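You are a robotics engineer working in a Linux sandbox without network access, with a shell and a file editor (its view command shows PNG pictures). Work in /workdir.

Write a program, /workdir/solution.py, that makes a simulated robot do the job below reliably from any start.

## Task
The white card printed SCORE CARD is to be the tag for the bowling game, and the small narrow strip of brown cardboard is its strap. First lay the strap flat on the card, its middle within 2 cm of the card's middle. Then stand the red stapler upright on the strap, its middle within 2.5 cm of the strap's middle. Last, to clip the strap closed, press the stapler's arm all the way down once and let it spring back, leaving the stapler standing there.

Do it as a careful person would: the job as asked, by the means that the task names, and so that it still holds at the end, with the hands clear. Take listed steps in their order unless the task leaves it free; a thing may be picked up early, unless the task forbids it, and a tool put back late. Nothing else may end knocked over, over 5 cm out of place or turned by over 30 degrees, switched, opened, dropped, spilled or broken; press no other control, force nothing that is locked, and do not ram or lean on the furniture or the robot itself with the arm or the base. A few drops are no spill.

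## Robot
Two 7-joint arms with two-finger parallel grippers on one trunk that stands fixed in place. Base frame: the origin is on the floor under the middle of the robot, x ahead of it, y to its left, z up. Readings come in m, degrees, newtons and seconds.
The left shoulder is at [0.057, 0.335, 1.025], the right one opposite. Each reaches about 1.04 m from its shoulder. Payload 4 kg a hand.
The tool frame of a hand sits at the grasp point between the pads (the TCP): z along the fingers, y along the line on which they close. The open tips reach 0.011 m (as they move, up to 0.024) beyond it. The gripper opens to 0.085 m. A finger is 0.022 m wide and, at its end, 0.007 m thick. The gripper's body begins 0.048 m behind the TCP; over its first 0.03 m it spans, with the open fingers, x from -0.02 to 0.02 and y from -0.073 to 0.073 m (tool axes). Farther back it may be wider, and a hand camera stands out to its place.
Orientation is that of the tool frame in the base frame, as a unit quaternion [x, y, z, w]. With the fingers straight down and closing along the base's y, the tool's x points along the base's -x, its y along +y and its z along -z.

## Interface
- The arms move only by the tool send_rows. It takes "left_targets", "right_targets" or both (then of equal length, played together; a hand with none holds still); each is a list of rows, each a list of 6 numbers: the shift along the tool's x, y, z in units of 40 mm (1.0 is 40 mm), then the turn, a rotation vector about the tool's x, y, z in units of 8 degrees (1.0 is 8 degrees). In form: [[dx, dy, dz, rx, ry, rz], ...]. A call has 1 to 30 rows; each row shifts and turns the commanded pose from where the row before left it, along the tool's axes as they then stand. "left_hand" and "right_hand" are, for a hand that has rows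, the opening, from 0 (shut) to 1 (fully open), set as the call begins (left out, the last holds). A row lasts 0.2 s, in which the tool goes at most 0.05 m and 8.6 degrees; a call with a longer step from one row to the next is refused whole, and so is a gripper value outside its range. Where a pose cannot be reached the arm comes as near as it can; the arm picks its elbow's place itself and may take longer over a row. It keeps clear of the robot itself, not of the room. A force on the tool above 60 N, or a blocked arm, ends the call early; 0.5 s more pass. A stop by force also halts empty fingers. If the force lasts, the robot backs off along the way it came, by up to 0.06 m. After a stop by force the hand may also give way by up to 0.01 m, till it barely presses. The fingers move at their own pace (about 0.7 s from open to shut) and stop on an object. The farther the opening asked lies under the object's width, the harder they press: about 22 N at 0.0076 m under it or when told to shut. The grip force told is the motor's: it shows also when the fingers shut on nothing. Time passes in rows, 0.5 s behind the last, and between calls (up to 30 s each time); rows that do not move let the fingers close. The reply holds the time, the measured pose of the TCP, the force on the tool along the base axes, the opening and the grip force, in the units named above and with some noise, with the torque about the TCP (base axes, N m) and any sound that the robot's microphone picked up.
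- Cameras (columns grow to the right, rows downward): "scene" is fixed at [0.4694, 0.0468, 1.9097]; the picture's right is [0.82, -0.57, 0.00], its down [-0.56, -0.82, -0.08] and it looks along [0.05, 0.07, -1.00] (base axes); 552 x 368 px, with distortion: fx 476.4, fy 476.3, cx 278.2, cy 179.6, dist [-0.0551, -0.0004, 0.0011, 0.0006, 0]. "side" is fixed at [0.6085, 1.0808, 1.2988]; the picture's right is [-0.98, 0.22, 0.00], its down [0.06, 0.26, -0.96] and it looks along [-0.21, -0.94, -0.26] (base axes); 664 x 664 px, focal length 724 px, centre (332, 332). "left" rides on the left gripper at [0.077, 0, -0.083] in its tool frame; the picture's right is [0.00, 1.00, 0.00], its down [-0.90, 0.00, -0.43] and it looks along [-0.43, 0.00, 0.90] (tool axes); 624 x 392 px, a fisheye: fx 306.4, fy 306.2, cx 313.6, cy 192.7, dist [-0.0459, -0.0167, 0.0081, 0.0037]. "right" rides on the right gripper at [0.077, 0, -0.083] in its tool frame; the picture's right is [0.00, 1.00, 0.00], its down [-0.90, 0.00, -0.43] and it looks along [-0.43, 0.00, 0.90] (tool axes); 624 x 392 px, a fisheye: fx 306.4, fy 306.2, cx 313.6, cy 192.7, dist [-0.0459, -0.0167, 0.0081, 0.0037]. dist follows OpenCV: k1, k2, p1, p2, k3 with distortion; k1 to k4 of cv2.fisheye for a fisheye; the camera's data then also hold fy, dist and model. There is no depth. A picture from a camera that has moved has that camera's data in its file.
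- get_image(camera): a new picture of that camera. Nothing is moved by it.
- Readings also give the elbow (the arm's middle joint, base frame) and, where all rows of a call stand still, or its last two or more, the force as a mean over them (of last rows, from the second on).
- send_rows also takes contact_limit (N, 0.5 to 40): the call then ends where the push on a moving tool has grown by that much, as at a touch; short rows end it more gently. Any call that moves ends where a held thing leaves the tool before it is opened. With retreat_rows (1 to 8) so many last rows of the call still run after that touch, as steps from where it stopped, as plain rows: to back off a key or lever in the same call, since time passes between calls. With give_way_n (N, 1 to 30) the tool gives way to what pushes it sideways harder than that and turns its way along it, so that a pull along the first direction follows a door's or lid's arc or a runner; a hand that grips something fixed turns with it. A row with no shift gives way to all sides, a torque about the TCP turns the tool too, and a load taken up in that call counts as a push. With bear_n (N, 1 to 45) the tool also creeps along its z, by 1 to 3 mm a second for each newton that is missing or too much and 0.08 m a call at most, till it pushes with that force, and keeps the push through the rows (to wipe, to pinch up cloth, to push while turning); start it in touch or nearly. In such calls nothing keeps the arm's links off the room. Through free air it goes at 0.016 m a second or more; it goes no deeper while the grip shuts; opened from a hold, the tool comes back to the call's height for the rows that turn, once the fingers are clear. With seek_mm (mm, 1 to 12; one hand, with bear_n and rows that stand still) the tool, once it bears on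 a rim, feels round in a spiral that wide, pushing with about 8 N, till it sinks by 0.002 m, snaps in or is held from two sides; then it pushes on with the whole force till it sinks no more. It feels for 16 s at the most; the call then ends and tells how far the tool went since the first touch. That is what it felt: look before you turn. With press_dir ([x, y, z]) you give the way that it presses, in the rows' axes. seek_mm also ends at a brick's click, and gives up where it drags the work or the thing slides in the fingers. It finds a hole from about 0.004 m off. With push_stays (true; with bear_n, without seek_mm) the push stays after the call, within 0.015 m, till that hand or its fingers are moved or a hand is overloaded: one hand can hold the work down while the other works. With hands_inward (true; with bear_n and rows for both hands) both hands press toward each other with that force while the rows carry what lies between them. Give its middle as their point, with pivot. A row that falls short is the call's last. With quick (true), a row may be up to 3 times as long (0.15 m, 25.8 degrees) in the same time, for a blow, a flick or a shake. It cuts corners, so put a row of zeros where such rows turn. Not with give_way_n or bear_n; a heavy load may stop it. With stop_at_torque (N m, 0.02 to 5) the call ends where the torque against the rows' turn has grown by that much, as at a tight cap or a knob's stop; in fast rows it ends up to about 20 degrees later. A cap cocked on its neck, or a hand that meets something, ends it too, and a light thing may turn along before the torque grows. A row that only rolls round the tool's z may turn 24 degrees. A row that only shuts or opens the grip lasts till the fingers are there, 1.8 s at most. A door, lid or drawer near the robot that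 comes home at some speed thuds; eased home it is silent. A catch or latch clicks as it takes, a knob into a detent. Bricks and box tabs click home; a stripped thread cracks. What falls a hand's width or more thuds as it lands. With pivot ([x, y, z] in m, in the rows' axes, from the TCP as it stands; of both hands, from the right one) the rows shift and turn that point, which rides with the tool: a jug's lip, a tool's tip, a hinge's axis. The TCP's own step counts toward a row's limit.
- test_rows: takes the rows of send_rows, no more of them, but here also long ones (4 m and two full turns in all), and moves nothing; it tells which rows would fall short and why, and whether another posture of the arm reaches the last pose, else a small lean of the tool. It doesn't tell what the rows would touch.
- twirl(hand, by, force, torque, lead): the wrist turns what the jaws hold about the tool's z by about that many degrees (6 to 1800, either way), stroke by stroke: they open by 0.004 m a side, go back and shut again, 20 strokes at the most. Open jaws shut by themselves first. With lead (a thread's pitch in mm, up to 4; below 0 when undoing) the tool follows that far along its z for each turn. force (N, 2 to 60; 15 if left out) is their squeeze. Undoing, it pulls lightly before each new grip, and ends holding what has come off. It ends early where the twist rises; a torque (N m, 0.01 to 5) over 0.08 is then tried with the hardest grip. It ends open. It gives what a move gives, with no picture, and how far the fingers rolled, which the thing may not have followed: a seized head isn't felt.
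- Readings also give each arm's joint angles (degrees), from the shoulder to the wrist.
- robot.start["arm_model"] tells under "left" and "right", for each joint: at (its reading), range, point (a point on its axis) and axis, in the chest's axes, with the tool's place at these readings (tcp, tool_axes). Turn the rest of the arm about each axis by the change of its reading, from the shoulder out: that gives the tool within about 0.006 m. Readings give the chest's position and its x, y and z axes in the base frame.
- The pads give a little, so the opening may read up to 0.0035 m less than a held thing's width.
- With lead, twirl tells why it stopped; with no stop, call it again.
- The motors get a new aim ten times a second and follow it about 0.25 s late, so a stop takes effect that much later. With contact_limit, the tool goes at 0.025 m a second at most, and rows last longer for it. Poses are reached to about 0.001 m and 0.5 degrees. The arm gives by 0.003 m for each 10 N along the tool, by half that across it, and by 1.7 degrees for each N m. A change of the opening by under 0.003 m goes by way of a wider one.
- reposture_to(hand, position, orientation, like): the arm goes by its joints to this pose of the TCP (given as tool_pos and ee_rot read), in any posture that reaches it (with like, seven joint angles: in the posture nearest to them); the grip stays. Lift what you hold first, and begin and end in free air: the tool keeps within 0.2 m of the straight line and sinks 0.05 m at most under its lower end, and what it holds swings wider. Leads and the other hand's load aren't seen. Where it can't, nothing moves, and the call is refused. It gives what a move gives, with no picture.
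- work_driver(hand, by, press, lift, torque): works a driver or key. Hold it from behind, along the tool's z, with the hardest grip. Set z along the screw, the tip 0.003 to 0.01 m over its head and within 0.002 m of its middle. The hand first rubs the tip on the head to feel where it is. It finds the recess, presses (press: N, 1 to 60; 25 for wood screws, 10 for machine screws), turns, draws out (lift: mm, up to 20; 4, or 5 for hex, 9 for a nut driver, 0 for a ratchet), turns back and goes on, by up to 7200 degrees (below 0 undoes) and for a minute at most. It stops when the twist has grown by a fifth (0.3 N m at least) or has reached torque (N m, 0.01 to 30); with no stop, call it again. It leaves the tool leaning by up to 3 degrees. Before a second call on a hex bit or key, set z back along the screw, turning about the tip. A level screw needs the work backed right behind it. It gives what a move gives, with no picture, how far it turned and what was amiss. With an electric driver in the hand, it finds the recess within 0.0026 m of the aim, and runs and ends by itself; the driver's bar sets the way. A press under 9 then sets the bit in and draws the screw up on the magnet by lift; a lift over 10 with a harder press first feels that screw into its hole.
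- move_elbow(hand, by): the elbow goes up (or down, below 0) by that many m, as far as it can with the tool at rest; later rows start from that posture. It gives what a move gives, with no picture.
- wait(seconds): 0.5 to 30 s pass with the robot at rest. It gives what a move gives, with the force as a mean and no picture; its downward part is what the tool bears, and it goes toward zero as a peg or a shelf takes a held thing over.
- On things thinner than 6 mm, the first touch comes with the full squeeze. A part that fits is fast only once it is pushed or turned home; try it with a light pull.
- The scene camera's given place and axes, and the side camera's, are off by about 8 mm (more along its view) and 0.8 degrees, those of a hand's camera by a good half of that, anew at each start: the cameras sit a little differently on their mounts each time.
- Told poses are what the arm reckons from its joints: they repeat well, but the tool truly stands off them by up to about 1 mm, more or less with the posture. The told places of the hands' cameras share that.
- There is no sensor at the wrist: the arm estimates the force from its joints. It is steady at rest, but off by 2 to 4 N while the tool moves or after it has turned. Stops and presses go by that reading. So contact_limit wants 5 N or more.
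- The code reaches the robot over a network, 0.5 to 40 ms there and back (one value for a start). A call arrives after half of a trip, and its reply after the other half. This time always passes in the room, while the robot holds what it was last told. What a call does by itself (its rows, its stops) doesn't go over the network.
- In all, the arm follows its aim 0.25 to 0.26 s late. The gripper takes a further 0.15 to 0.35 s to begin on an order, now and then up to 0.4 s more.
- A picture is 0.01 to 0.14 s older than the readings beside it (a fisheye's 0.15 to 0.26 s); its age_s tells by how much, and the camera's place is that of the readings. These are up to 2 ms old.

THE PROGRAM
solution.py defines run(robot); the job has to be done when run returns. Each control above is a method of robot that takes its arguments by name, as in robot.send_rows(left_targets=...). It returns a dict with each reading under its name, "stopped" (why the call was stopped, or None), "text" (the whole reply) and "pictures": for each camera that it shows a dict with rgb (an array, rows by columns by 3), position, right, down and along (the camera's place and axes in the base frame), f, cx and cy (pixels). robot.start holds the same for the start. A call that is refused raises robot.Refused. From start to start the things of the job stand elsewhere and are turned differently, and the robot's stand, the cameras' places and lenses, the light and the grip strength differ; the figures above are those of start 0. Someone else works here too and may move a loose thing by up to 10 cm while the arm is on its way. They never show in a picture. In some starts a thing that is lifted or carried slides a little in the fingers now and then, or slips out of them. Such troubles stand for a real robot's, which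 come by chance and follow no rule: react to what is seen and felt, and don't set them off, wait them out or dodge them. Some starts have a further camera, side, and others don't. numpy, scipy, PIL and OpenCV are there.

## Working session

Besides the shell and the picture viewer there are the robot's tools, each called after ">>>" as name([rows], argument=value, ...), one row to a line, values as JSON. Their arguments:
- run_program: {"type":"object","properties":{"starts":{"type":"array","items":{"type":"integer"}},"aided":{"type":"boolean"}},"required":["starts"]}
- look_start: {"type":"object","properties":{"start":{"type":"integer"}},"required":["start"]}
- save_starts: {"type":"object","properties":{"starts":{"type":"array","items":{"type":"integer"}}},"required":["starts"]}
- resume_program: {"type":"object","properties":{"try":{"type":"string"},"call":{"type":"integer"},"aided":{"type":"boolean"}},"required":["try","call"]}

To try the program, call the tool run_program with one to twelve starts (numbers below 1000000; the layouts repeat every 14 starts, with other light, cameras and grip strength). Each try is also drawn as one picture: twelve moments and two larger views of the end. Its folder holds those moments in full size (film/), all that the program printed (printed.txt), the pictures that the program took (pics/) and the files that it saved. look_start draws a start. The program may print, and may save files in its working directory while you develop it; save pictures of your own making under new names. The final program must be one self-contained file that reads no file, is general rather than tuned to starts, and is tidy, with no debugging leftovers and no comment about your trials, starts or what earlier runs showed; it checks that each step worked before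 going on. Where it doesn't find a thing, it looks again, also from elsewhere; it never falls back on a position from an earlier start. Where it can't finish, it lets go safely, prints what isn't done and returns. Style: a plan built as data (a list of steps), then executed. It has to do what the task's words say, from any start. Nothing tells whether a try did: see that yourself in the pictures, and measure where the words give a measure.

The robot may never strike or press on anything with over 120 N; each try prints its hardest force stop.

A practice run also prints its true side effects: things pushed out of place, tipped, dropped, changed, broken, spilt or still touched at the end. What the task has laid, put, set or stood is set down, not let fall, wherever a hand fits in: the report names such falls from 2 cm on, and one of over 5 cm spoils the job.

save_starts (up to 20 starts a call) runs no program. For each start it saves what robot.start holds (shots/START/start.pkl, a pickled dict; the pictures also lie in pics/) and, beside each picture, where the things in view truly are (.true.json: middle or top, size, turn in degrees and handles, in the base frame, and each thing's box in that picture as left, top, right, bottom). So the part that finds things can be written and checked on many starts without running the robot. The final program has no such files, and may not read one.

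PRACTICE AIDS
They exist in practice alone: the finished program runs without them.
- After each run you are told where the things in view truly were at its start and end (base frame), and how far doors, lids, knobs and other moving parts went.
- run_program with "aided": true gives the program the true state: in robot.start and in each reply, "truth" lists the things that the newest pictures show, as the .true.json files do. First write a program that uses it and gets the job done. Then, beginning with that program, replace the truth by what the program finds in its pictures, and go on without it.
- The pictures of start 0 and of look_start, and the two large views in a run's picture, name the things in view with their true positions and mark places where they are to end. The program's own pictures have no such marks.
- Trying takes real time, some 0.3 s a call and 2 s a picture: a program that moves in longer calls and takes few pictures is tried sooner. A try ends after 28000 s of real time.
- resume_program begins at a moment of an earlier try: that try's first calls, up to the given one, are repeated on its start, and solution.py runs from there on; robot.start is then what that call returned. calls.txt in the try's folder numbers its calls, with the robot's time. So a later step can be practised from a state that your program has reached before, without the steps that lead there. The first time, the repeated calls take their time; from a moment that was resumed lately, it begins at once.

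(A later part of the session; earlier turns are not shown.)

>>> run_program(starts=[37,24,29,55,18], aided=true)

```text
start 37: the program ran to its end; ended at 294 s after 215 calls; force stops 0; side effects: none; picture: runs/011_start37/film.png
truly, at the start (base frame, m): cardboard strip middle [0.713, 0.017, 0.882], turned 180.0 degrees; cardboard score card middle [0.632, -0.091, 0.882], turned 177.0 degrees; stapler middle [0.784, -0.079, 0.896], turned 180.0 degrees; stapler arm middle [0.783, -0.079, 0.921], turned to -0.0 degrees (shut 0.0, open 9.0); cardboard template middle [0.623, 0.2, 0.882], turned -90.0 degrees; lid middle [0.77, -0.25, 0.953], turned -90.0 degrees; small enamel tin middle [0.77, -0.25, 0.915], turned -90.0 degrees
truly, at the end (base frame, m): cardboard strip middle [0.634, -0.091, 0.885], turned 153.0 degrees; cardboard score card middle [0.633, -0.089, 0.881], turned 177.0 degrees; stapler middle [0.629, -0.087, 0.902], turned 152.0 degrees; stapler arm middle [0.628, -0.087, 0.927], turned to -0.0 degrees (shut 0.0, open 9.0); vice jaw middle [0.485, 0.52, 0.95], slid to -0.0 (shut 0.0, open 0.08); vice screw bar middle [0.41, 0.52, 0.926], turned to -0.0 degrees (shut 0.0, open 200.0); cardboard sign middle [0.6, -0.55, 0.882], turned -90.0 degrees; cardboard snippet middle [0.667, 0.47, 0.882], turned -40.0 degrees; cardboard snippet middle [0.689, 0.439, 0.882], turned -110.0 degrees; cardboard template middle [0.623, 0.2, 0.882], turned -90.0 degrees; cardboard snippet middle [0.71, 0.469, 0.882], turned 180.0 degrees; art brush middle [0.6, -0.7, 0.886], turned -90.0 degrees
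truly, parts that move: stapler arm turns from 0 (shut) to 9 (open) degrees: -0 at the start, -0 to 9 on the way, -0 at the end; vice jaw slides from 0 (shut) to 80 (open) mm: -0 at the start, -0 to -0 on the way, -0 at the end; vice screw bar turns from 0 (shut) to 200 (open) degrees: -0 at the start, -0 to -0 on the way, -0 at the end; left workbench drawer slides from 0 (shut) to 385 (open) mm: 0 at the start, 0 to 0 on the way, 0 at the end; timer dial turns from 0 (shut) to 355 (open) degrees: 0 at the start, 0 to 0 on the way, 0 at the end
While trying to lay the strap on the card: the strap is no longer where it was
While trying to lay the strap on the card: the fingers are not shut squarely on the strap
The job is done.

start 24: the program ran to its end; ended at 344 s after 247 calls; force stops 0; side effects: none; picture: runs/011_start24/film.png
truly, at the start (base frame, m): cardboard strip middle [0.721, 0.286, 0.882], turned 180.0 degrees; cardboard score card middle [0.595, 0.041, 0.882], turned -160.0 degrees; stapler middle [0.632, -0.259, 0.896], turned 180.0 degrees; stapler arm middle [0.63, -0.259, 0.921], turned to -0.0 degrees (shut 0.0, open 9.0); vice screw bar middle [0.41, 0.62, 0.926], turned to -0.0 degrees (shut 0.0, open 200.0); vice jaw middle [0.485, 0.62, 0.95], slid to -0.0 (shut 0.0, open 0.08); cardboard sign middle [0.6, -0.45, 0.882], turned -90.0 degrees; cardboard snippet middle [0.667, 0.57, 0.882], turned -40.0 degrees; lid middle [0.77, -0.15, 0.953], turned -90.0 degrees; cardboard template middle [0.623, 0.3, 0.882], turned -90.0 degrees; cardboard snippet middle [0.689, 0.539, 0.882], turned -110.0 degrees; small enamel tin middle [0.77, -0.15, 0.915], turned -90.0 degrees; cardboard snippet middle [0.71, 0.569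, 0.882], turned 180.0 degrees
truly, at the end (base frame, m): cardboard strip middle [0.598, 0.042, 0.885], turned 178.0 degrees; cardboard score card middle [0.596, 0.043, 0.881], turned -158.0 degrees; stapler middle [0.592, 0.044, 0.902], turned 178.0 degrees; stapler arm middle [0.59, 0.044, 0.927], turned to -0.0 degrees (shut 0.0, open 9.0); vice jaw middle [0.485, 0.62, 0.95], slid to -0.0 (shut 0.0, open 0.08); vice screw bar middle [0.41, 0.62, 0.926], turned to -0.0 degrees (shut 0.0, open 200.0); cardboard sign middle [0.6, -0.45, 0.882], turned -90.0 degrees; cardboard template middle [0.623, 0.3, 0.882], turned -90.0 degrees; art brush middle [0.6, -0.6, 0.886], turned -90.0 degrees; cardboard snippet middle [0.667, 0.57, 0.882], turned -40.0 degrees; cardboard snippet middle [0.689, 0.539, 0.882], turned -110.0 degrees; cardboard snippet middle [0.71, 0.569, 0.882], turned 180.0 degrees
truly, parts that move: stapler arm turns from 0 (shut) to 9 (open) degrees: -0 at the start, -0 to 9 on the way, -0 at the end; vice screw bar turns from 0 (shut) to 200 (open) degrees: -0 at the start, -0 to -0 on the way, -0 at the end; vice jaw slides from 0 (shut) to 80 (open) mm: -0 at the start, -0 to -0 on the way, -0 at the end; left workbench drawer slides from 0 (shut) to 385 (open) mm: 0 at the start, 0 to 0 on the way, 0 at the end; desk fan speed dial turns from 0 (shut) to 120 (open) degrees: 0 at the start, 0 to 0 on the way, 0 at the end; desk fan vanes turns from 0 (shut) to 180 (open) degrees: 0 at the start, 0 to 0 on the way, 0 at the end; timer dial turns from 0 (shut) to 355 (open) degrees: 0 at the start, 0 to 0 on the way, 0 at the end
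While trying to lay the strap on the card: the fingers are not shut squarely on the strap
While trying to lay the strap on the card: the fingers are not shut squarely on the strap
While trying to lay the strap on the card: the fingers are not shut squarely on the strap
The job is done.

start 29: the program ran to its end; ended at 205 s after 149 calls; force stops 0; side effects: none; picture: runs/011_start29/film.png
truly, at the start (base frame, m): cardboard strip middle [0.49, 0.08, 0.882], turned -180.0 degrees; cardboard score card middle [0.706, 0.153, 0.882], turned 148.0 degrees; stapler middle [0.766, -0.057, 0.896], turned 180.0 degrees; stapler arm middle [0.765, -0.057, 0.921], turned to -0.0 degrees (shut 0.0, open 9.0); cardboard template middle [0.572, 0.3, 0.882], turned -90.0 degrees; vice jaw middle [0.435, 0.62, 0.95], slid to -0.0 (shut 0.0, open 0.08); lid middle [0.72, -0.15, 0.953], turned -90.0 degrees
truly, at the end (base frame, m): cardboard strip middle [0.705, 0.149, 0.885], turned 173.0 degrees; cardboard score card middle [0.704, 0.148, 0.881], turned 148.0 degrees; stapler middle [0.698, 0.151, 0.902], turned 174.0 degrees; stapler arm middle [0.697, 0.152, 0.927], turned to -0.0 degrees (shut 0.0, open 9.0); vice jaw middle [0.435, 0.62, 0.95], slid to -0.0 (shut 0.0, open 0.08); vice screw bar middle [0.36, 0.62, 0.926], turned to -0.0 degrees (shut 0.0, open 200.0); cardboard sign middle [0.55, -0.45, 0.882], turned -90.0 degrees; cardboard template middle [0.572, 0.3, 0.882], turned -90.0 degrees; art brush middle [0.55, -0.6, 0.886], turned -90.0 degrees; cardboard snippet middle [0.617, 0.571, 0.882], turned -40.0 degrees; cardboard snippet middle [0.639, 0.54, 0.882], turned -110.0 degrees; cardboard snippet middle [0.66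, 0.569, 0.882], turned -180.0 degrees
truly, parts that move: stapler arm turns from 0 (shut) to 9 (open) degrees: -0 at the start, -0 to 9 on the way, -0 at the end; vice jaw slides from 0 (shut) to 80 (open) mm: -0 at the start, -0 to -0 on the way, -0 at the end; vice screw bar turns from 0 (shut) to 200 (open) degrees: -0 at the start, -0 to -0 on the way, -0 at the end; timer dial turns from 0 (shut) to 355 (open) degrees: 0 at the start, 0 to 0 on the way, 0 at the end; bottom left small parts cabinet drawer slides from 0 (shut) to 125 (open) mm: 0 at the start, 0 to 0 on the way, 0 at the end
The job is done.

start 55: the program ran to its end; ended at 192 s after 145 calls; force stops 0; side effects: none; picture: runs/011_start55/film.png
truly, at the start (base frame, m): cardboard strip middle [0.598, 0.171, 0.882], turned 180.0 degrees; cardboard score card middle [0.723, 0.177, 0.882], turned 145.0 degrees; stapler middle [0.759, -0.01, 0.896], turned 180.0 degrees; stapler arm middle [0.758, -0.01, 0.921], turned to -0.0 degrees (shut 0.0, open 9.0); cardboard template middle [0.573, 0.3, 0.882], turned -90.0 degrees; lid middle [0.72, -0.15, 0.953], turned -90.0 degrees; small enamel tin middle [0.72, -0.15, 0.915], turned -90.0 degrees; cardboard sign middle [0.55, -0.45, 0.882], turned -90.0 degrees; mug middle [0.79, -0.3, 0.927], turned -90.0 degrees; vice jaw middle [0.435, 0.62, 0.95], slid to -0.0 (shut 0.0, open 0.08)
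truly, at the end (base frame, m): cardboard strip middle [0.725, 0.175, 0.885], turned 145.0 degrees; cardboard score card middle [0.722, 0.175, 0.881], turned 145.0 degrees; stapler middle [0.719, 0.181, 0.902], turned 145.0 degrees; stapler arm middle [0.718, 0.182, 0.927], turned to -0.0 degrees (shut 0.0, open 9.0); vice jaw middle [0.435, 0.62, 0.95], slid to -0.0 (shut 0.0, open 0.08); vice screw bar middle [0.36, 0.62, 0.926], turned to -0.0 degrees (shut 0.0, open 200.0); cardboard sign middle [0.55, -0.45, 0.882], turned -90.0 degrees; cardboard template middle [0.573, 0.3, 0.882], turned -90.0 degrees; art brush middle [0.55, -0.6, 0.886], turned -90.0 degrees; cardboard snippet middle [0.617, 0.571, 0.882], turned -40.0 degrees; cardboard snippet middle [0.639, 0.539, 0.882], turned -110.0 degrees; cardboard snippet middle [0.66, 0.569, 0.882], turned 180.0 degrees
truly, parts that move: stapler arm turns from 0 (shut) to 9 (open) degrees: -0 at the start, -0 to 9 on the way, -0 at the end; vice jaw slides from 0 (shut) to 80 (open) mm: -0 at the start, -0 to -0 on the way, -0 at the end; vice screw bar turns from 0 (shut) to 200 (open) degrees: -0 at the start, -0 to -0 on the way, -0 at the end; timer dial turns from 0 (shut) to 355 (open) degrees: 0 at the start, 0 to 0 on the way, 0 at the end
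The job is done.

start 18: the program ran to its end; ended at 440 s after 309 calls; force stops 0; side effects: none; picture: runs/011_start18/film.png
truly, at the start (base frame, m): cardboard strip middle [0.477, -0.032, 0.882], turned 180.0 degrees; cardboard score card middle [0.494, -0.131, 0.882], turned 5.0 degrees; stapler middle [0.617, -0.3, 0.896], turned 180.0 degrees; stapler arm middle [0.615, -0.3, 0.921], turned to -0.0 degrees (shut 0.0, open 9.0); cardboard sign middle [0.55, -0.5, 0.882], turned -90.0 degrees; cardboard template middle [0.573, 0.25, 0.882], turned -90.0 degrees; lid middle [0.72, -0.2, 0.953], turned -90.0 degrees; art brush middle [0.55, -0.65, 0.886], turned -90.0 degrees; small enamel tin middle [0.72, -0.2, 0.915], turned -90.0 degrees
truly, at the end (base frame, m): cardboard strip middle [0.495, -0.115, 0.885], turned 161.0 degrees; cardboard score card middle [0.492, -0.114, 0.881], turned 4.0 degrees; stapler middle [0.488, -0.111, 0.902], turned 161.0 degrees; stapler arm middle [0.487, -0.11, 0.927], turned to -0.0 degrees (shut 0.0, open 9.0); cardboard sign middle [0.55, -0.5, 0.882], turned -90.0 degrees; cardboard template middle [0.573, 0.25, 0.882], turned -90.0 degrees; cardboard snippet middle [0.639, 0.489, 0.882], turned -110.0 degrees; art brush middle [0.55, -0.65, 0.886], turned -90.0 degrees; cardboard snippet middle [0.66, 0.519, 0.882], turned 180.0 degrees; lid middle [0.72, -0.2, 0.953], turned -90.0 degrees
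truly, parts that move: stapler arm turns from 0 (shut) to 9 (open) degrees: -0 at the start, -0 to 9 on the way, -0 at the end; vice jaw slides from 0 (shut) to 80 (open) mm: -0 at the start, -0 to -0 on the way, -0 at the end; vice screw bar turns from 0 (shut) to 200 (open) degrees: -0 at the start, -0 to -0 on the way, -0 at the end; timer dial turns from 0 (shut) to 355 (open) degrees: 0 at the start, 0 to 0 on the way, 0 at the end; desk fan speed dial turns from 0 (shut) to 120 (open) degrees: 0 at the start, 0 to 0 on the way, 0 at the end
While trying to lay the strap on the card: the fingers are not shut squarely on the strap
While trying to lay the strap on the card: the fingers are not shut squarely on the strap
While trying to lay the strap on the card: the fingers are not shut squarely on the strap
While trying to lay the strap on the card: the fingers are not shut squarely on the strap
The job is done.
```

```bash
cd /workdir && wc -l dev/core.py && sed -n 1,400p dev/core.py
```

```text
1142 dev/core.py
"""Lays the strap on the score card, stands the stapler on the strap and presses its arm once.

Lengths are in metres, angles in degrees, places in the robot's base frame.
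"""
from collections import namedtuple
from copy import copy
from dataclasses import dataclass
from functools import lru_cache
from itertools import chain, product

import cv2
import numpy as np
from scipy.optimize import least_squares
from scipy.spatial import cKDTree
from scipy.spatial.transform import Rotation

UP = np.array([0.0, 0.0, 1.0])
HANDS = ("left", "right")
SIDE = {"left": 1, "right": -1}
USUAL_BENCH_HEIGHT = 0.88  # first guess; measured with a hand camera and by touch
BENCH_MIDDLE = (0.7, 0.0)  # of the area ahead that is searched

WIDE_OPEN = 0.085
FINGER_HALF_WIDTH = 0.011
GRIP_DEPTH = 0.044  # how far behind the TCP a held thing may reach
CAMERA_ON_TOOL = np.array([0.077, 0.0, -0.083])
WRIST_TO_TCP = 0.31
LEANS = (0, 8, 15, 21, 27, 33, 39, 45, 51)  # of the hand; the more it leans, the farther it reaches
EASY_REACH, FULL_REACH = 0.722, 0.731  # from shoulder to wrist

LOOK_HEIGHT = 0.26  # of a hand's camera over the bench
SAFE_HEIGHT = 0.115  # of the fingertips, over mugs and tins
HOVER = 0.014  # of the fingertips over a thing, for the last look
WATCH_HEIGHTS = (0.073, 0.050, 0.016)  # of the fingertips, at the looks on their way down
CARRY_HEIGHTS = (0.025, 0.045, 0.07, 0.095, 0.125)
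STRETCH = 0.028  # a load is carried this far between two checks of the grip

# The spot that is pressed, in the stapler's frame, with its arm up and with its arm down.
PRESS_TOP = np.array([0.036, 0.0, 0.058])
PRESS_BOTTOM = np.array([0.040, 0.0, 0.0435])


# ---------------------------------------------------------------- geometry

@dataclass(frozen=True, eq=False)
class Pose:
    """A place and the axes (as columns) of a frame."""
    at: np.ndarray
    axes: np.ndarray

    def __matmul__(self, other):
        return Pose(self.carry(other.at), self.axes @ other.axes)

    def carry(self, points):
        return np.asarray(points) @ self.axes.T + self.at

    def inverse(self):
        return Pose(-self.at @ self.axes, self.axes.T)

    def shifted(self, by):
        return Pose(self.at + by, self.axes)

    def at_height(self, z):
        return self.shifted((z - self.at[2]) * UP)

    def nudged(self, change):
        """Shifted along and turned about its own axes by six numbers."""
        turn = Rotation.from_rotvec(np.radians(change[3:])).as_matrix()
        return self @ Pose(np.asarray(change[:3], float), turn)

    @property
    def yaw(self):
        return float(np.degrees(np.arctan2(self.axes[1, 0], self.axes[0, 0])))

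    @property
    def tilt(self):
        return float(np.degrees(np.arccos(np.clip(self.axes[2, 2], -1, 1))))


def level_pose(at, yaw):
    return Pose(np.array(at, float), Rotation.from_euler("z", yaw, degrees=True).as_matrix())


def heading(yaw):
    return level_pose(np.zeros(3), yaw).axes[:, 0]


def tool_axes(yaw, lean):
    """Fingers down, camera towards yaw, fingertips swung out that way by lean."""
    return Rotation.from_euler("ZYX", [yaw, -lean, 180], degrees=True).as_matrix()


def wrap(angle, period=360):
    return (angle + period / 2) % period - period / 2


def apart(first, second):
    return float(np.linalg.norm((first.at - second.at)[:2]))


def box(xs, ys, zs):
    return np.array(list(product(xs, ys, zs)), float)


def tip_reach(opening):
    """How far the fingertips stand beyond the TCP; they swing on a four-bar linkage."""
    return float(np.sqrt(0.0575 ** 2 - (opening / 2 - 0.0057) ** 2)) - 0.033


def finger_parts(opening):
    """The links of both fingers in the tool frame, as eight corners each."""
    y, z = opening / 2, tip_reach(opening)

    def link(half_width, near_ys, near_z, far_ys, far_z):
        xs = (-half_width, half_width)
        return np.stack([box(xs, near_ys, [near_z]), box(xs, far_ys, [far_z])], 1).reshape(8, 3)

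    parts = [link(FINGER_HALF_WIDTH, (y, y + 0.007), z, (y, y + 0.007), z - 0.038),
             link(0.007, (y, y + 0.013), z - 0.008, (y, y + 0.014), z - 0.040),
             link(0.007, (y, y + 0.028), z - 0.045, (y, y + 0.031), z - 0.056),
             link(0.020, (y + 0.002, y + 0.015), z - 0.039, (0.006, 0.021), -0.078),
             link(0.014, (y + 0.020, y + 0.030), z - 0.047, (0.054, 0.070), -0.075)]
    return parts + [part * [1, -1, 1] for part in parts]


def filled(corners, spacing):
    """Points all through a solid given by eight corners in the order of box()."""
    points = corners.reshape(2, 2, 2, 3)
    for axis in range(3):
        first, last = np.moveaxis(points, axis, 0)
        count = int(np.linalg.norm(last - first, axis=-1).max() / spacing) + 2
        points = np.linspace(first, last, count, axis=axis)
    return points.reshape(-1, 3)


PALM = box((-0.020, 0.022), (-0.068, 0.068), (-0.068, -0.090))


@lru_cache(maxsize=None)
def hand_cloud(opening, spacing=0.008):
    """Points on the fingers, the gripper's body and its camera, in the tool frame."""
    body = [PALM, box((-0.065, 0.040), (-0.040, 0.040), (-0.072, -0.120)),
            box((0.062, 0.100), (-0.018, 0.018), (-0.076, -0.110))]
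    return np.vstack([filled(part, spacing) for part in finger_parts(opening)]
                     + [filled(part, 2 * spacing) for part in body])


def stapler_arm_shape():
    """Points on the red arm in the stapler's frame: origin under its middle, x to the nose."""
    along, around = np.meshgrid(np.sin(np.linspace(-np.pi / 2, np.pi / 2, 31)), np.radians(np.arange(0, 360, 18)))
    girth = (1 - np.abs(along) ** 13) ** 0.4
    across, rise = (np.sign(part) * np.abs(part) ** 0.6 for part in (np.cos(around), np.sin(around)))
    z = 0.0425 + 0.0094 * along + girth * rise * np.where(rise > 0, 0.0137 - 0.0095 * along ** 2, 0.0054)
    return np.stack([0.0706 * along - 0.003, 0.0176 * girth * across, z], -1).reshape(-1, 3)


@dataclass(frozen=True, eq=False)
class Thing:
    """Its frame has the origin under its middle and x along it; shape is its coloured part."""
    name: str
    length: float
    width: float
    height: float
    colour: str
    shape: np.ndarray

    def cloud(self, spacing):
        x, y = self.length / 2, self.width / 2
        points = filled(box((-x, x), (-y, y), (0, self.height)), spacing)
        near = np.abs(points[:, :1] - self.shape[:, 0]) < 0.008
        tops = np.where(near, self.shape[:, 2], self.shape[:, 2].min()).max(1)
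        points[:, 2] *= tops / self.height
        return points

    def distance(self, pose, points):
        """How far points lie outside its footprint, seen from above."""
        local = np.abs(pose.inverse().carry(points)[..., :2])
        return np.linalg.norm(np.maximum(local - [self.length / 2, self.width / 2], 0), axis=-1)


CARD = Thing("card", 0.127, 0.076, 0.003, "white", box((-0.0635, 0.0635), (-0.038, 0.038), [0.003]))
STRAP = Thing("strap", 0.090, 0.024, 0.003, "brown", box((-0.045, 0.045), (-0.012, 0.012), [0.003]))
STAPLER = Thing("stapler", 0.150, 0.038, 0.059, "red", stapler_arm_shape())
STACK = (CARD, STRAP, STAPLER)


# ---------------------------------------------------------------- seeing

def ramp(values, low, high):
    return np.clip((values - low) / (high - low), 0, 1).astype(np.float32)


def sample(image, pixels):
    """The image at an array of pixel rows; zero outside it."""
    return cv2.remap(image, np.asarray(pixels, np.float32), None, cv2.INTER_LINEAR)


def smooth_widely(image):
    small = cv2.resize(image.astype(np.float32), None, fx=0.125, fy=0.125, interpolation=cv2.INTER_AREA)
    return cv2.resize(cv2.GaussianBlur(small, (0, 0), 4), image.shape[::-1])


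class View:
    """A picture, its camera, and how well each pixel fits the colours that matter."""

    def __init__(self, picture, mount_error=np.zeros(6)):
        self.picture = picture
        axes = np.column_stack([picture["right"], picture["down"], picture["along"]])
        self.camera = Pose(np.array(picture["position"], float), axes).nudged(mount_error)
        rgb = cv2.GaussianBlur(np.asarray(picture["rgb"], np.float32), (0, 0), 0.7)
        self.clear = np.ones(rgb.shape[:2], np.float32)
        if picture.get("model") == "fisheye":
            rows, columns = np.indices(self.clear.shape)
            self.clear[np.hypot(columns - picture["cx"], rows - picture["cy"]) > picture["f"]] = 0
        bench = filled(box((-0.28, 0.28), (-0.6, 0.6), (0, 0)), 0.05) + [*BENCH_MIDDLE, USUAL_BENCH_HEIGHT]
        self.colours = self.sort_colours(rgb, self.cover(bench) * self.clear > 0)

    @staticmethod
    def sort_colours(rgb, bench):
        """Colours are judged against the bench's wood, which cancels light and colour cast."""
        red, green, blue = np.moveaxis(np.log(rgb + 4), 2, 0)
        warm, yellow = red - green, green - blue
        bright = green > np.percentile(green, 90) - 0.8
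        wood = bright & bench if np.mean(bright & bench) > 0.02 else bright
        warm, yellow, light = (part - np.median(part[wood]) for part in (warm, yellow, green))
        wood = (np.abs(warm + yellow) < 0.13) & (np.abs(yellow - 0.7 * warm) < 0.045) & (light > -0.9)
        weight = smooth_widely(wood) + 0.02
        warm, yellow, light = (part - smooth_widely(part * wood) / weight for part in (warm, yellow, light))
        lit = ramp(light, -1.1, -0.7)
        return {"brown": ramp(np.minimum(yellow - 0.7 * warm, yellow), 0.01, 0.11) * lit,
                "white": ramp(-warm - yellow, 0.05, 0.22) * ramp(light, -0.35, 0.0),
                "red": ramp(warm, 0.15, 0.50) * ramp(light + warm, -1.3, -0.9),
                "wood": ramp(warm + yellow, -0.17, -0.09) * ramp(-warm, -0.25, -0.15) * lit,
                "dark": ramp(-np.exp(light), -1.0, -0.2)}

    def project(self, points):
        return self.lens(self.camera.inverse().carry(points))

    def lens(self, rays):
        """Pixels of points given in the camera's frame."""
        picture = self.picture
        k = np.zeros(5) if picture.get("dist") is None else picture["dist"]
        x, y, depth = np.moveaxis(rays, -1, 0)
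        if picture.get("model") == "fisheye":
            radius = np.hypot(x, y) + 1e-9
            angle = np.arctan2(radius, depth)
            scale = angle * np.polyval([k[3], k[2], k[1], k[0], 1], np.minimum(angle ** 2, 2)) / radius
            x, y = x * scale, y * scale
        else:
            x, y = (part / np.maximum(depth, 0.01) for part in (x, y))
            r2 = np.minimum(x * x + y * y, 1.5)
            scale = np.polyval([k[4], k[1], k[0], 1], r2) + 2 * (k[2] * y + k[3] * x)
            x, y = x * scale + k[3] * r2, y * scale + k[2] * r2
        return np.stack([picture["f"] * x + picture["cx"],
                         picture.get("fy", picture["f"]) * y + picture["cy"]], -1)

    def cover(self, points):
        """The pixels that the convex hull of the points takes up."""
        mask = np.zeros(self.clear.shape, np.uint8)
        hull = cv2.convexHull(np.clip(self.project(points), -3000, 3000).round().astype(np.int32))
        return cv2.fillConvexPoly(mask, hull, 1)

    def without(self, parts):
        """The same view, less the pixels that these solids take up."""
        mask = np.max([self.cover(part) for part in parts], 0)
        view = copy(self)
        view.clear = self.clear * (cv2.dilate(mask, np.ones((5, 5), np.uint8)) == 0)
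        return view

    def clear_for(self, thing):
        """Where the thing could show, since those higher up in the stack may hide it."""
        clear = self.clear
        for other in STACK[STACK.index(thing) + 1:]:
            in_front = cv2.blur(self.colours[other.colour], (3, 3))
            clear = clear * (cv2.dilate(in_front, np.ones((5, 5), np.uint8)) < 0.4)
        return clear


def find_edges(image, clear, starts, ends, reach):
    """For outline pieces in pixels, where the image falls off most steeply on their normals."""
    middles, runs = (starts + ends) / 2, ends - starts
    normals = runs[:, ::-1] * [1, -1] / (np.linalg.norm(runs, axis=1, keepdims=True) + 1e-9)
    steps = np.arange(-reach - 1.5, reach + 1.6, 0.25)
    pixels = middles[:, None] + steps[:, None] * normals[:, None]
    values, seen = sample(image, pixels), sample(clear, pixels) > 0.99
    seen = seen[:, :-12] & seen[:, 12:]
    falls = (values[:, :-12] - values[:, 12:]) * seen
    steps = steps[6:-6]
    best = np.argmax(falls * (1 - 0.3 * (steps / reach) ** 2), 1)
    sharp = falls[np.arange(len(best)), best] > 0.15
    return middles + steps[best, None] * normals, normals, sharp, seen[:, len(steps) // 2]


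def fit_outline(guess, spread, sights, reaches):
    """Moves a body till its outline lies on the edges in the pictures.

    spread is how far each of the pose's six numbers may be off (0 fixes it). A sight is a view,
    an image that is high inside the body, the usable pixels and a function that gives the
    outline's pieces for a pose. Returns the change, and the shares of the outline that are in
    view and, of those, that lie on an edge.
    """
    spread, amounts = np.asarray(spread, float), np.zeros(6)
    for reach in reaches:
        pose, matches, seen = guess.nudged(amounts * spread), [], []
        for view, image, clear, outline in sights:
            starts, ends = outline(pose)
            edges, normals, sharp, in_view = find_edges(
                image, clear, view.project(pose.carry(starts)), view.project(pose.carry(ends)), reach)
            use = sharp & in_view
            matches.append((view, (starts + ends)[use] / 2, edges[use], normals[use]))
            seen.extend(in_view)

        def misses(trial):
            moved = guess.nudged(trial * spread)
            return np.concatenate([trial] + [((view.project(moved.carry(points)) - edges) * normals).sum(1)
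                                             for view, points, edges, normals in matches])

        amounts = least_squares(misses, amounts, loss="soft_l1", max_nfev=8).x
    offsets = misses(amounts)[6:]
    blur = np.clip(np.median(np.append(offsets, 0)), -1.5, 1.5)
    on_edge = np.sum(np.abs(offsets - blur) < 0.55 * reaches[-1])
    return amounts * spread, float(np.mean(seen)), on_edge / max(sum(seen), 1)


def silhouette(shape, pose, view, pieces=90):
    """Short pieces round a convex shape's outline as the view sees it, in the shape's frame."""
    rays = (view.camera.inverse() @ pose).carry(shape)
    flat = (rays[:, :2] / np.maximum(rays[:, 2:], 0.005)).astype(np.float32)
    corners = cv2.convexHull(flat, returnPoints=False).ravel()
    ring = shape[np.append(corners, corners[0])]
    way = np.append(0, np.cumsum(np.linalg.norm(np.diff(ring, axis=0), axis=1)))
    stops = np.linspace(0, way[-1], pieces + 1)
    points = np.column_stack([np.interp(stops, way, ring[:, axis]) for axis in range(3)])
    return points[:-1], points[1:]


Sighting = namedtuple("Sighting", "pose in_view agreement")
ON_BENCH = (0.02, 0.02, 0, 0, 0, 15)


def fit_thing(thing, guess, views, spread=ON_BENCH, reaches=(10, 5, 3)):
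    sights = [(view, view.colours[thing.colour], view.clear_for(thing),
               lambda pose, view=view: silhouette(thing.shape, pose, view)) for view in views]
    change, in_view, agreement = fit_outline(guess, spread, sights, reaches)
    return Sighting(guess.nudged(change), in_view, agreement)


def fit_either_way(thing, guess, views, spread=ON_BENCH):
    """As fit_thing, and tells the stapler's nose from its hinge by the slope of its arm."""
    turns = (0, 180) if thing is STAPLER else (0,)
    fits = [fit_thing(thing, guess @ level_pose(np.zeros(3), turn), views, spread) for turn in turns]
    return max(fits, key=lambda sighting: sighting.agreement)


def measure_mount(picture, tool, opening):
    """How a hand's camera sits off its told place, from the outline of the open finger pads."""
    view, y, z, x = View(picture), opening / 2, tip_reach(opening), FINGER_HALF_WIDTH
    rounding = 0.0011
    lines = [np.linspace([x - rounding, -y - 0.005, z - rounding], [x - rounding, -y, z - rounding], 6),
             np.linspace([x - 0.004, -y, z], [0.004 - x, -y, z], 11),
             np.linspace([-x, -y, z - 0.004], [-x, -y, z - 0.036], 15),
             np.linspace([-x, -y, z - 0.0375], [-x, -y - 0.002, z - 0.0375], 3)]
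    lines += [line[::-1] * [1, -1, 1] for line in lines]
    pieces = np.vstack([line[:-1] for line in lines]), np.vstack([line[1:] for line in lines])
    from_camera = view.camera.inverse() @ tool
    sight = (view, view.colours["dark"], view.clear, lambda _: [from_camera.carry(part) for part in pieces])
    change, _, agreement = fit_outline(view.camera, [0.006] * 3 + [0.2] * 3, [sight], (24, 12, 5, 2))
    return -change, agreement


def top_down(centre, half_size, cell, z):
    """A square grid of points on a level plane; rows run along x, columns along y."""
    steps = np.arange(-half_size, half_size, cell)
    x, y = np.meshgrid(centre[0] + steps, centre[1] + steps, indexing="ij")
    return np.stack([x, y, np.full_like(x, z)], -1)


def likely_places(thing, view, centre, half_size, floor, count=4):
    """Poses at which a patch of the thing's colour and size stands out on all its sides."""
    cell, rim = 0.003, 0.010
    low, high = thing.shape.min(0), thing.shape.max(0)
    half_length, half_width, _ = (high - low) / 2
    grid = top_down(centre, half_size, cell, floor + (low[2] + high[2]) / 2)
    pixels = view.project(grid)
    clear = sample(view.clear_for(thing), pixels)
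    colour = sample(view.colours[thing.colour], pixels) * clear
    radius = int(np.hypot(half_length + rim, half_width + rim) / cell) + 1
    dx, dy = (np.indices((2 * radius + 1,) * 2) - radius) * cell

    def mean_over(region, unseen):
        kernel = region.astype(np.float32) / region.sum()
        total, share = (cv2.filter2D(image, -1, kernel, borderType=cv2.BORDER_CONSTANT)
                        for image in (colour, clear))
        lacking = np.maximum(0.35 - share, 0)
        return (total + unseen * lacking) / (share + lacking)

    yaws, scores = np.arange(-90, 90, 10), []
    for yaw in np.radians(yaws):
        along, across = dx * np.cos(yaw) + dy * np.sin(yaw), dy * np.cos(yaw) - dx * np.sin(yaw)
        beyond_end, beyond_side = np.abs(along) - half_length, np.abs(across) - half_width
```

```bash
cd /workdir && sed -n 400,800p dev/core.py
```

```text
        beyond_end, beyond_side = np.abs(along) - half_length, np.abs(across) - half_width
        inside = (beyond_end < 0) & (beyond_side < -0.001)
        ends = (beyond_end > 0.003) & (beyond_end < rim) & (beyond_side < 0)
        sides = (beyond_side > 0.003) & (beyond_side < rim) & (beyond_end < 0)
        within = [mean_over(inside & half, 0.0) for half in (along > 0, along < 0)]
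        around = [mean_over(part, 0.3) for part in (ends & (along > 0), ends & (along < 0),
                                                    sides & (across > 0), sides & (across < 0))]
        scores.append(np.min(within, 0) - 0.5 * np.max(around, 0) - 0.5 * np.mean(around, 0))
    score, turn = np.max(scores, 0), np.argmax(scores, 0)
    peaks = np.argwhere((score > 0.2) & (score >= cv2.dilate(score, np.ones((21, 21), np.uint8))))
    peaks = sorted(map(tuple, peaks), key=lambda peak: -score[peak])[:count]
    return [(float(score[peak]), level_pose(grid[peak], yaws[turn[peak]]).at_height(floor)) for peak in peaks]


def spot(thing, view, centre, half_size, floor):
    """Everything in the view that has the thing's colour and outline, the best first."""
    found = []
    for contrast, guess in likely_places(thing, view, centre, half_size, floor):
        sighting = fit_either_way(thing, guess, [view])
        merit = contrast + sighting.agreement * sighting.in_view
        if merit > 0.9 and sighting.agreement > 0.55:
            found.append((merit, sighting))
    return [sighting for _, sighting in sorted(found, key=lambda entry: -entry[0])]


# ---------------------------------------------------------------- moving

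class Trouble(Exception):
    """Something did not go as planned; the step is taken up again from a fresh look."""


def between(start, end, step, turn=6.0):
    """Evenly spaced poses after start, up to end."""
    rotation = Rotation.from_matrix(start.axes.T @ end.axes).as_rotvec()
    count = int(max(np.linalg.norm(end.at - start.at) / step, np.degrees(np.linalg.norm(rotation)) / turn)) + 1
    return [Pose(start.at + share * (end.at - start.at), start.axes @ Rotation.from_rotvec(share * rotation).as_matrix())
            for share in np.arange(1, count + 1) / count]


def row(start, end):
    change = start.inverse() @ end
    turn = np.degrees(Rotation.from_matrix(change.axes).as_rotvec())
    return [*(change.at / 0.04).tolist(), *(turn / 8).tolist()]


class Arm:
    """One arm with its gripper and camera. aim is the commanded pose, tool the measured one."""

    def __init__(self, robot, hand):
        self.robot, self.hand = robot, hand
        self.shoulder = np.array([0.057, 0.335 * SIDE[hand], 1.025])
        self.mount_error, self.mount_agreement = np.zeros(6), 0.0
        self.parked = False
        self.read(robot.start)
        self.aim = self.tool

    def read(self, reply):
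        self.tool = Pose(np.array(reply[f"{self.hand}_tool_pos"], float),
                         Rotation.from_quat(reply[f"{self.hand}_ee_rot"]).as_matrix())
        self.opening = float(reply[f"{self.hand}_opening"])

    @property
    def tip_height(self):
        tips = self.tool.carry(box((-FINGER_HALF_WIDTH, FINGER_HALF_WIDTH), [0], [tip_reach(self.opening)]))
        return float(tips[:, 2].min())

    def strain(self, tool, reach=EASY_REACH):
        """A cost for holding the tool so; infinite beyond the arm's reach."""
        x, y, z = tool.at - WRIST_TO_TCP * tool.axes[:, 2] - self.shoulder
        distance = (x * x + y * y + z * z) ** 0.5
        twist = abs(wrap(tool.yaw - np.degrees(np.arctan2(y, x))))
        if not 0.30 < distance < reach or twist > 115:
            return np.inf
        return 300 * max(distance - 0.70, 0) + 0.2 * max(twist - 55, 0)

    def eased(self, tool):
        """The pose, leant out as far as it takes to bring it within reach."""
        leant = [tool.nudged([0, 0, 0, 0, lean, 0]) for lean in range(0, 31, 3)]
        return next((pose for pose in leant if np.isfinite(self.strain(pose))), tool)

    def move(self, poses, step=0.04, opening=None, touch=None, rest=0):
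        """Goes through the poses. With touch (N), stops at that push and tells whether it did."""
        path = [self.aim]
        for pose in poses:
            path += between(path[-1], pose, step)
        path += path[-1:] * rest
        options = {} if touch is None else {"contact_limit": touch}
        if opening is not None:
            options[f"{self.hand}_hand"] = float(min(opening / WIDE_OPEN, 1))
        self.parked = False
        for first in range(0, len(path) - 1, 30):
            part = path[first:first + 31]
            reply = self.robot.send_rows(**{f"{self.hand}_targets": list(map(row, part, part[1:]))}, **options)
            self.read(reply)
            fell_short = "out of reach" in reply["text"]
            self.aim = self.tool if reply["stopped"] or fell_short else part[-1]
            if fell_short:
                raise Trouble("the arm fell short of a pose")
            if reply["stopped"]:
                if touch is None:
                    raise Trouble(reply["stopped"])
                return True
        return False

    def move_gently(self, pose, rest=0):
        if self.move([pose], step=0.005, touch=8, rest=rest):
            raise Trouble("the hand met something")

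    def feel_down(self, depth):
        """Sinks slowly till something is felt, by depth at the most; tells whether it was."""
        return self.move([self.aim.shifted(-depth * UP)], step=0.0015, touch=6)

    def is_held_up(self, depth):
        """Aims that much deeper; tells whether something firm kept the tool from following."""
        height = self.tool.at[2]
        stopped = self.move([self.aim.shifted(-depth * UP)], step=0.002, touch=30)
        return stopped or height - self.tool.at[2] < 0.15 * depth

    def rise_to(self, tip_height):
        """Straight up, slowly at first, and leaning out only where the reach runs out."""
        rise = tip_height - self.tip_height
        if rise > 0.002:
            start = self.aim.at_height(self.tool.at[2])
            stages = [height for height in (0.003, 0.008, 0.018, 0.04, 0.07) if height < rise] + [rise]
            self.move([self.eased(start.shifted(height * UP)) for height in stages])

    def set_fingers(self, opening):
        self.move([], opening=opening, rest=1)

    def park(self, bench):
        """To the arm's own side, the elbow up and the wrist in the middle of its range."""
        place = self.shoulder + [0.34, 0.10 * SIDE[self.hand], bench + 0.27 - self.shoulder[2]]
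        reply = self.robot.reposture_to(
            hand=self.hand, position=place.tolist(), like=[-18, 0, 0, 90, 0, 80, 15],
            orientation=Rotation.from_matrix(tool_axes(0, 12)).as_quat().tolist())
        self.read(reply)
        self.aim, self.parked = self.tool, not reply["stopped"]

    def look_between_fingers(self):
        picture = self.robot.get_image(camera=self.hand)["pictures"][self.hand]
        if self.mount_agreement < 0.9 and self.opening > WIDE_OPEN - 0.002:
            error, agreement = measure_mount(picture, self.tool, self.opening)
            if agreement > max(self.mount_agreement, 0.6):
                self.mount_error, self.mount_agreement = error, agreement
        return View(picture, self.mount_error).without([self.tool.carry(PALM)])

    def past_fingers(self, view):
        return view.without([self.tool.carry(part) for part in finger_parts(self.opening)])

    def look(self):
        return self.past_fingers(self.look_between_fingers())

    def look_at(self, point, aside=0.0):
        """Takes a picture of a point on the bench from above, with the fingers out of the way."""
        yaw = np.degrees(np.arctan2(*(point - self.shoulder)[1::-1]))
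        for lean in range(25, 56, 5):
            axes = tool_axes(yaw, lean)
            back = LOOK_HEIGHT * np.tan(np.radians(lean - 15))
            camera = level_pose(point, yaw).carry([-back, aside, LOOK_HEIGHT])
            pose = Pose(camera - axes @ CAMERA_ON_TOOL, axes)
            if np.isfinite(self.strain(pose)):
                self.move([pose], opening=WIDE_OPEN, rest=2 if self.opening > 0.08 else 5)
                return self.look()
        return None


# ---------------------------------------------------------------- free room

class Surroundings:
    """What stands on the bench: all the space that no view shows bare bench behind."""

    CELL = 0.005
    AMPLE = 0.02

    def __init__(self, views, bench, places):
        centre = np.mean([view.camera.at for view in views], 0)
        grid = top_down(centre, 0.5, self.CELL, bench + 0.010)
        masks = [self.bare_bench(view, places[CARD]) for view in views]

        def seen_through(points):
            return np.any([sample(mask, view.project(points)) > 0.7 for view, mask in zip(views, masks)], 0)

        bare = seen_through(grid)
        self.grid, self.top, self.card = grid, self.bench_top(bare), places[CARD]
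        taken = self.top & ~bare
        known = STAPLER.distance(places[STAPLER], grid) < 0.010
        feet = cv2.morphologyEx((taken & ~known).astype(np.uint8), cv2.MORPH_OPEN, np.ones((4, 4), np.uint8))
        columns = grid[(cv2.dilate(feet, np.ones((7, 7), np.uint8)) > 0) & ~known]
        cells = np.vstack([columns, [[9.0, 9.0, bench]]])[:, None] + np.arange(0, 0.095, self.CELL)[:, None] * UP
        solid = np.logical_or.accumulate(~seen_through(cells)[:, ::-1], 1)[:, ::-1]
        self.fixed = cKDTree(cells[solid])
        self.everything = cKDTree(np.vstack([cells[solid], places[STAPLER].carry(STAPLER.cloud(0.004))]))

    @staticmethod
    def bare_bench(view, card):
        bare = (view.colours["wood"] > 0.5) | view.cover(card.carry(CARD.shape * 1.05))
        return cv2.morphologyEx(bare, cv2.MORPH_CLOSE, np.ones((9, 9), np.uint8)) * view.clear

    @staticmethod
    def bench_top(bare):
        _, labels = cv2.connectedComponents(cv2.erode(bare.astype(np.uint8), np.ones((3, 3), np.uint8)))
        largest = labels == 1 + np.argmax(np.bincount(labels.ravel(), minlength=2)[1:])
        top = np.zeros(bare.shape, np.uint8)
        if largest.any():
            cv2.fillConvexPoly(top, cv2.convexHull(cv2.findNonZero(largest.astype(np.uint8))), 1)
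        return cv2.erode(top, np.ones((3, 3), np.uint8)) > 0

    def over_bench(self, point):
        cell = ((point - self.grid[0, 0])[:2] / self.CELL).astype(int)
        return bool(self.top[tuple(np.clip(cell, 0, len(self.top) - 1))])

    def gap(self, points, moving):
        """The least room round the points while that thing is being moved."""
        tree = self.fixed if moving is STAPLER else self.everything
        return min(tree.query(points, distance_upper_bound=self.AMPLE)[0].min(), self.AMPLE)

    def crowding(self, points, moving):
        """A cost that grows as the room round the points runs out."""
        return (max(0.016 - self.gap(points, moving), 0) * 500) ** 2

    def card_bars(self, strap, grip):
        """Whether a fingertip would come down on the card, too high for a strap that lies beside it."""
        x, y, z = FINGER_HALF_WIDTH, grip.opening / 2 + 0.007, tip_reach(grip.opening)
        soles = (strap @ grip.tool).carry(filled(box((-x, x), (-y, y), (z, z)), 0.003))
        return CARD.distance(self.card, soles.mean(0)) > 0 and CARD.distance(self.card, soles).min() < 0.002


Grip = namedtuple("Grip", "tool opening cost")


def tips_at(point, yaw, lean, opening):
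    """The tool pose with the fingertips' middle over the point and their lowest edge level with it."""
    axes = tool_axes(yaw, lean)
    return Pose(np.asarray(point) - tip_reach(opening) * axes[:, 2] + FINGER_HALF_WIDTH * abs(axes[2, 0]) * UP, axes)


@lru_cache(maxsize=None)
def grips_on(thing):
    """Ways to take the thing across its width, as tool poses in its own frame."""
    spans = [(0.018, 0.0, 0), (0.010, 0.0, 3), (0.011, 0.003, 5), (0.011, -0.003, 5)]
    off_middle_cost = 400 if thing is STAPLER else 250
    grips = []
    for turn, lean, along, (spare, aside, cost) in product((0, 180), LEANS, np.linspace(-0.03, 0.03, 7), spans):
        opening = thing.width + spare
        cost += 0.1 * lean + 0.4 * max(lean - 30, 0) + off_middle_cost * abs(along)
        tool = tips_at([along, aside, 0], turn, lean, opening)
        x, _, z = tool.inverse().carry(thing.shape).T
        if np.all((np.abs(x) > 0.02) | (z > -GRIP_DEPTH)):
            grips.append(Grip(tool, opening, cost))
    return grips


Transfer = namedtuple("Transfer", "cost grip goal")


def plan_transfer(arm, thing, place, goals, room=None, grips=None):
    """The grip and the goal, among (cost, pose) pairs, that suit the arm's reach and the room best."""
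    def crowding(pose, grip):
        return room.crowding((pose @ grip.tool).carry(hand_cloud(grip.opening)), thing) if room else 0

    headroom = WATCH_HEIGHTS[0] * UP
    options = []
    for grip in grips_on(thing) if grips is None else grips:
        cost = grip.cost + arm.strain((place @ grip.tool).shifted(headroom))
        if np.isfinite(cost):
            cost += crowding(place, grip)
            options += [Transfer(cost + extra + 0.03 * abs(wrap(goal.yaw - place.yaw))
                                 + arm.strain((goal @ grip.tool).shifted(headroom)), grip, goal)
                        for extra, goal in goals]
    best = Transfer(np.inf, None, None)
    for option in sorted(options, key=lambda option: option.cost)[:1500]:
        if option.cost >= best.cost:
            break
        cost = option.cost + crowding(option.goal, option.grip)
        if cost < best.cost:
            best = option._replace(cost=cost)
    return best


def plan_route(arm, room, thing, start, goal, hold):
    """Tool poses that lift the thing and take it round, or else over, whatever is in its way."""
    cloud = np.vstack([hold.carry(hand_cloud(thing.width, 0.018)), thing.cloud(0.015)])
    detours = [np.zeros(3)] + [radius * heading(yaw) for radius in (0.07, 0.15) for yaw in range(0, 360, 45)]
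    for height in CARRY_HEIGHTS:
        z = max(min(start.at[2], goal.at[2]) + height, start.at[2])
        first, last = start.at_height(z), goal.at_height(z)
        needed = min([0.018] + [room.gap(end.carry(cloud), thing) - 0.002 for end in (first, last)])
        if np.isinf(arm.strain(first @ hold, FULL_REACH) + arm.strain(last @ hold, FULL_REACH)):
            break

        @lru_cache(maxsize=None)
        def is_free(leg_start, leg_end):
            return all(room.gap(pose.carry(cloud), thing) >= needed for pose in between(leg_start, leg_end, 0.012))

        def stops_near(end):
            stops = [end.shifted(detour) for detour in detours[1:]]
            return [end] + [stop for stop in stops if np.isfinite(arm.strain(stop @ hold))
                            and all(room.over_bench(stop.at + 0.3 * detour) for detour in detours)]

        routes = [(first, out, back, last) for out, back in product(stops_near(first), stops_near(last))]
        for route in sorted(routes, key=lambda route: sum(map(apart, route, route[1:])) + 0.01 * len(set(route))):
            if all(map(is_free, route, route[1:])):
                return [pose @ hold for pose in dict.fromkeys(route)]
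    raise Trouble(f"there is no free way for the {thing.name}")


# ---------------------------------------------------------------- the job

class Job:
    """What is known of the bench, and the steps' actions and checks."""

    def __init__(self, robot):
        self.robot = robot
        self.arms = [Arm(robot, hand) for hand in HANDS]
        self.bench, self.bench_measured = USUAL_BENCH_HEIGHT, False
        self.places = {}
        self.load, self.grip_width = None, 0.0
        self.put_down = set()
        self.pressed = self.sprung_back = False

    # -- finding things

    def use(self, arm):
        """Makes it the working arm, with the other one out of its way."""
        if arm is not self.arm and not self.arm.parked:
            self.arm.park(self.bench)
        self.arm = arm

    def floor_under(self, thing, point):
        return self.bench + sum(other.height for other in STACK[:STACK.index(thing)]
                                if other in self.places and other.distance(self.places[other], point) == 0)

    def seen_from_afar(self, thing, picture):
        return spot(thing, View(picture), BENCH_MIDDLE, 0.57, self.bench)

    def leads(self, thing):
        """Points worth a close look: where it was last, what the fixed cameras show, the whole bench."""
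        if thing in self.places:
            yield self.places.pop(thing).at
        if not self.arm.parked:
            self.arm.park(self.bench)
        for camera in ("scene", "side"):
            if camera in self.robot.start["pictures"]:
                picture = self.robot.get_image(camera=camera)["pictures"][camera]
                yield from (sighting.pose.at for sighting in self.seen_from_afar(thing, picture)[:2])
        for y, x in product((0.32, 0.11, -0.11, -0.32), (-0.15, 0.10)):
            yield np.array([BENCH_MIDDLE[0] + x, BENCH_MIDDLE[1] + y, self.bench])

    def inspect(self, thing):
        """Finds the thing and measures its pose from three close views, which it returns."""
        for lead in self.leads(thing):
            if abs(lead[1] - self.arm.shoulder[1]) > 0.65:
                self.use(min(self.arms, key=lambda arm: abs(lead[1] - arm.shoulder[1])))
            for _ in range(3):
                view = self.arm.look_at(lead)
                found = spot(thing, view, lead, 0.24, self.floor_under(thing, lead)) if view else []
                if not found:
                    break
                centred, lead = np.linalg.norm(found[0].pose.at - lead) < 0.045, found[0].pose.at
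                if not centred:
                    continue
                views = [view, *filter(None, (self.arm.look_at(lead, aside) for aside in (-0.11, 0.11)))]
                spread = (0.02, 0.02, 0.004 if self.bench_measured else 0.02, 0, 0, 15)
                sighting = fit_either_way(thing, found[0].pose, views, spread)
                if sighting.agreement > 0.72:
                    if not self.bench_measured:
                        self.bench, self.bench_measured = float(sighting.pose.at[2]), True
                    self.places[thing] = sighting.pose.at_height(self.floor_under(thing, sighting.pose.at))
                    return views
        raise Trouble(f"the {thing.name} is nowhere to be seen")

    def follow(self, thing, views):
        """Brings a flat thing's place up to date from views taken for something else."""
        place = self.places[thing]
        sighting = fit_thing(thing, place, views)
        if sighting.in_view > 0.3 and sighting.agreement > 0.6:
            self.places[thing] = sighting.pose
            return True
        for other in spot(thing, views[0], place.at, 0.18, self.bench):
            if other.agreement > 0.8 and other.in_view > 0.6:
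                self.places[thing] = other.pose.at_height(self.floor_under(thing, other.pose.at))
                return True
        return sighting.in_view <= 0.3

    # -- taking, carrying and setting down

    def choose_arm(self, thing, goals):
        self.use(min(self.arms, key=lambda arm: plan_transfer(arm, thing, self.places[thing], goals).cost
                     + (arm is not self.arm)))

    def in_hand(self, thing, expected, sag):
        """Measures the held thing, which may have sunk by sag; returns the tool's pose in its frame and a view."""
        arm = self.arm
        if not -0.009 < arm.opening - thing.width < 0.003:
            raise Trouble(f"the fingers are not shut squarely on the {thing.name}")
        view = arm.look_between_fingers()
        sighting = fit_thing(thing, expected, [view], (0.02, 0.003, sag, 0, 0, 3), (40, 20, 10, 6))
        if sighting.agreement < 0.45:
            raise Trouble(f"the {thing.name} does not lie well in the fingers")
        self.places[thing] = sighting.pose
```

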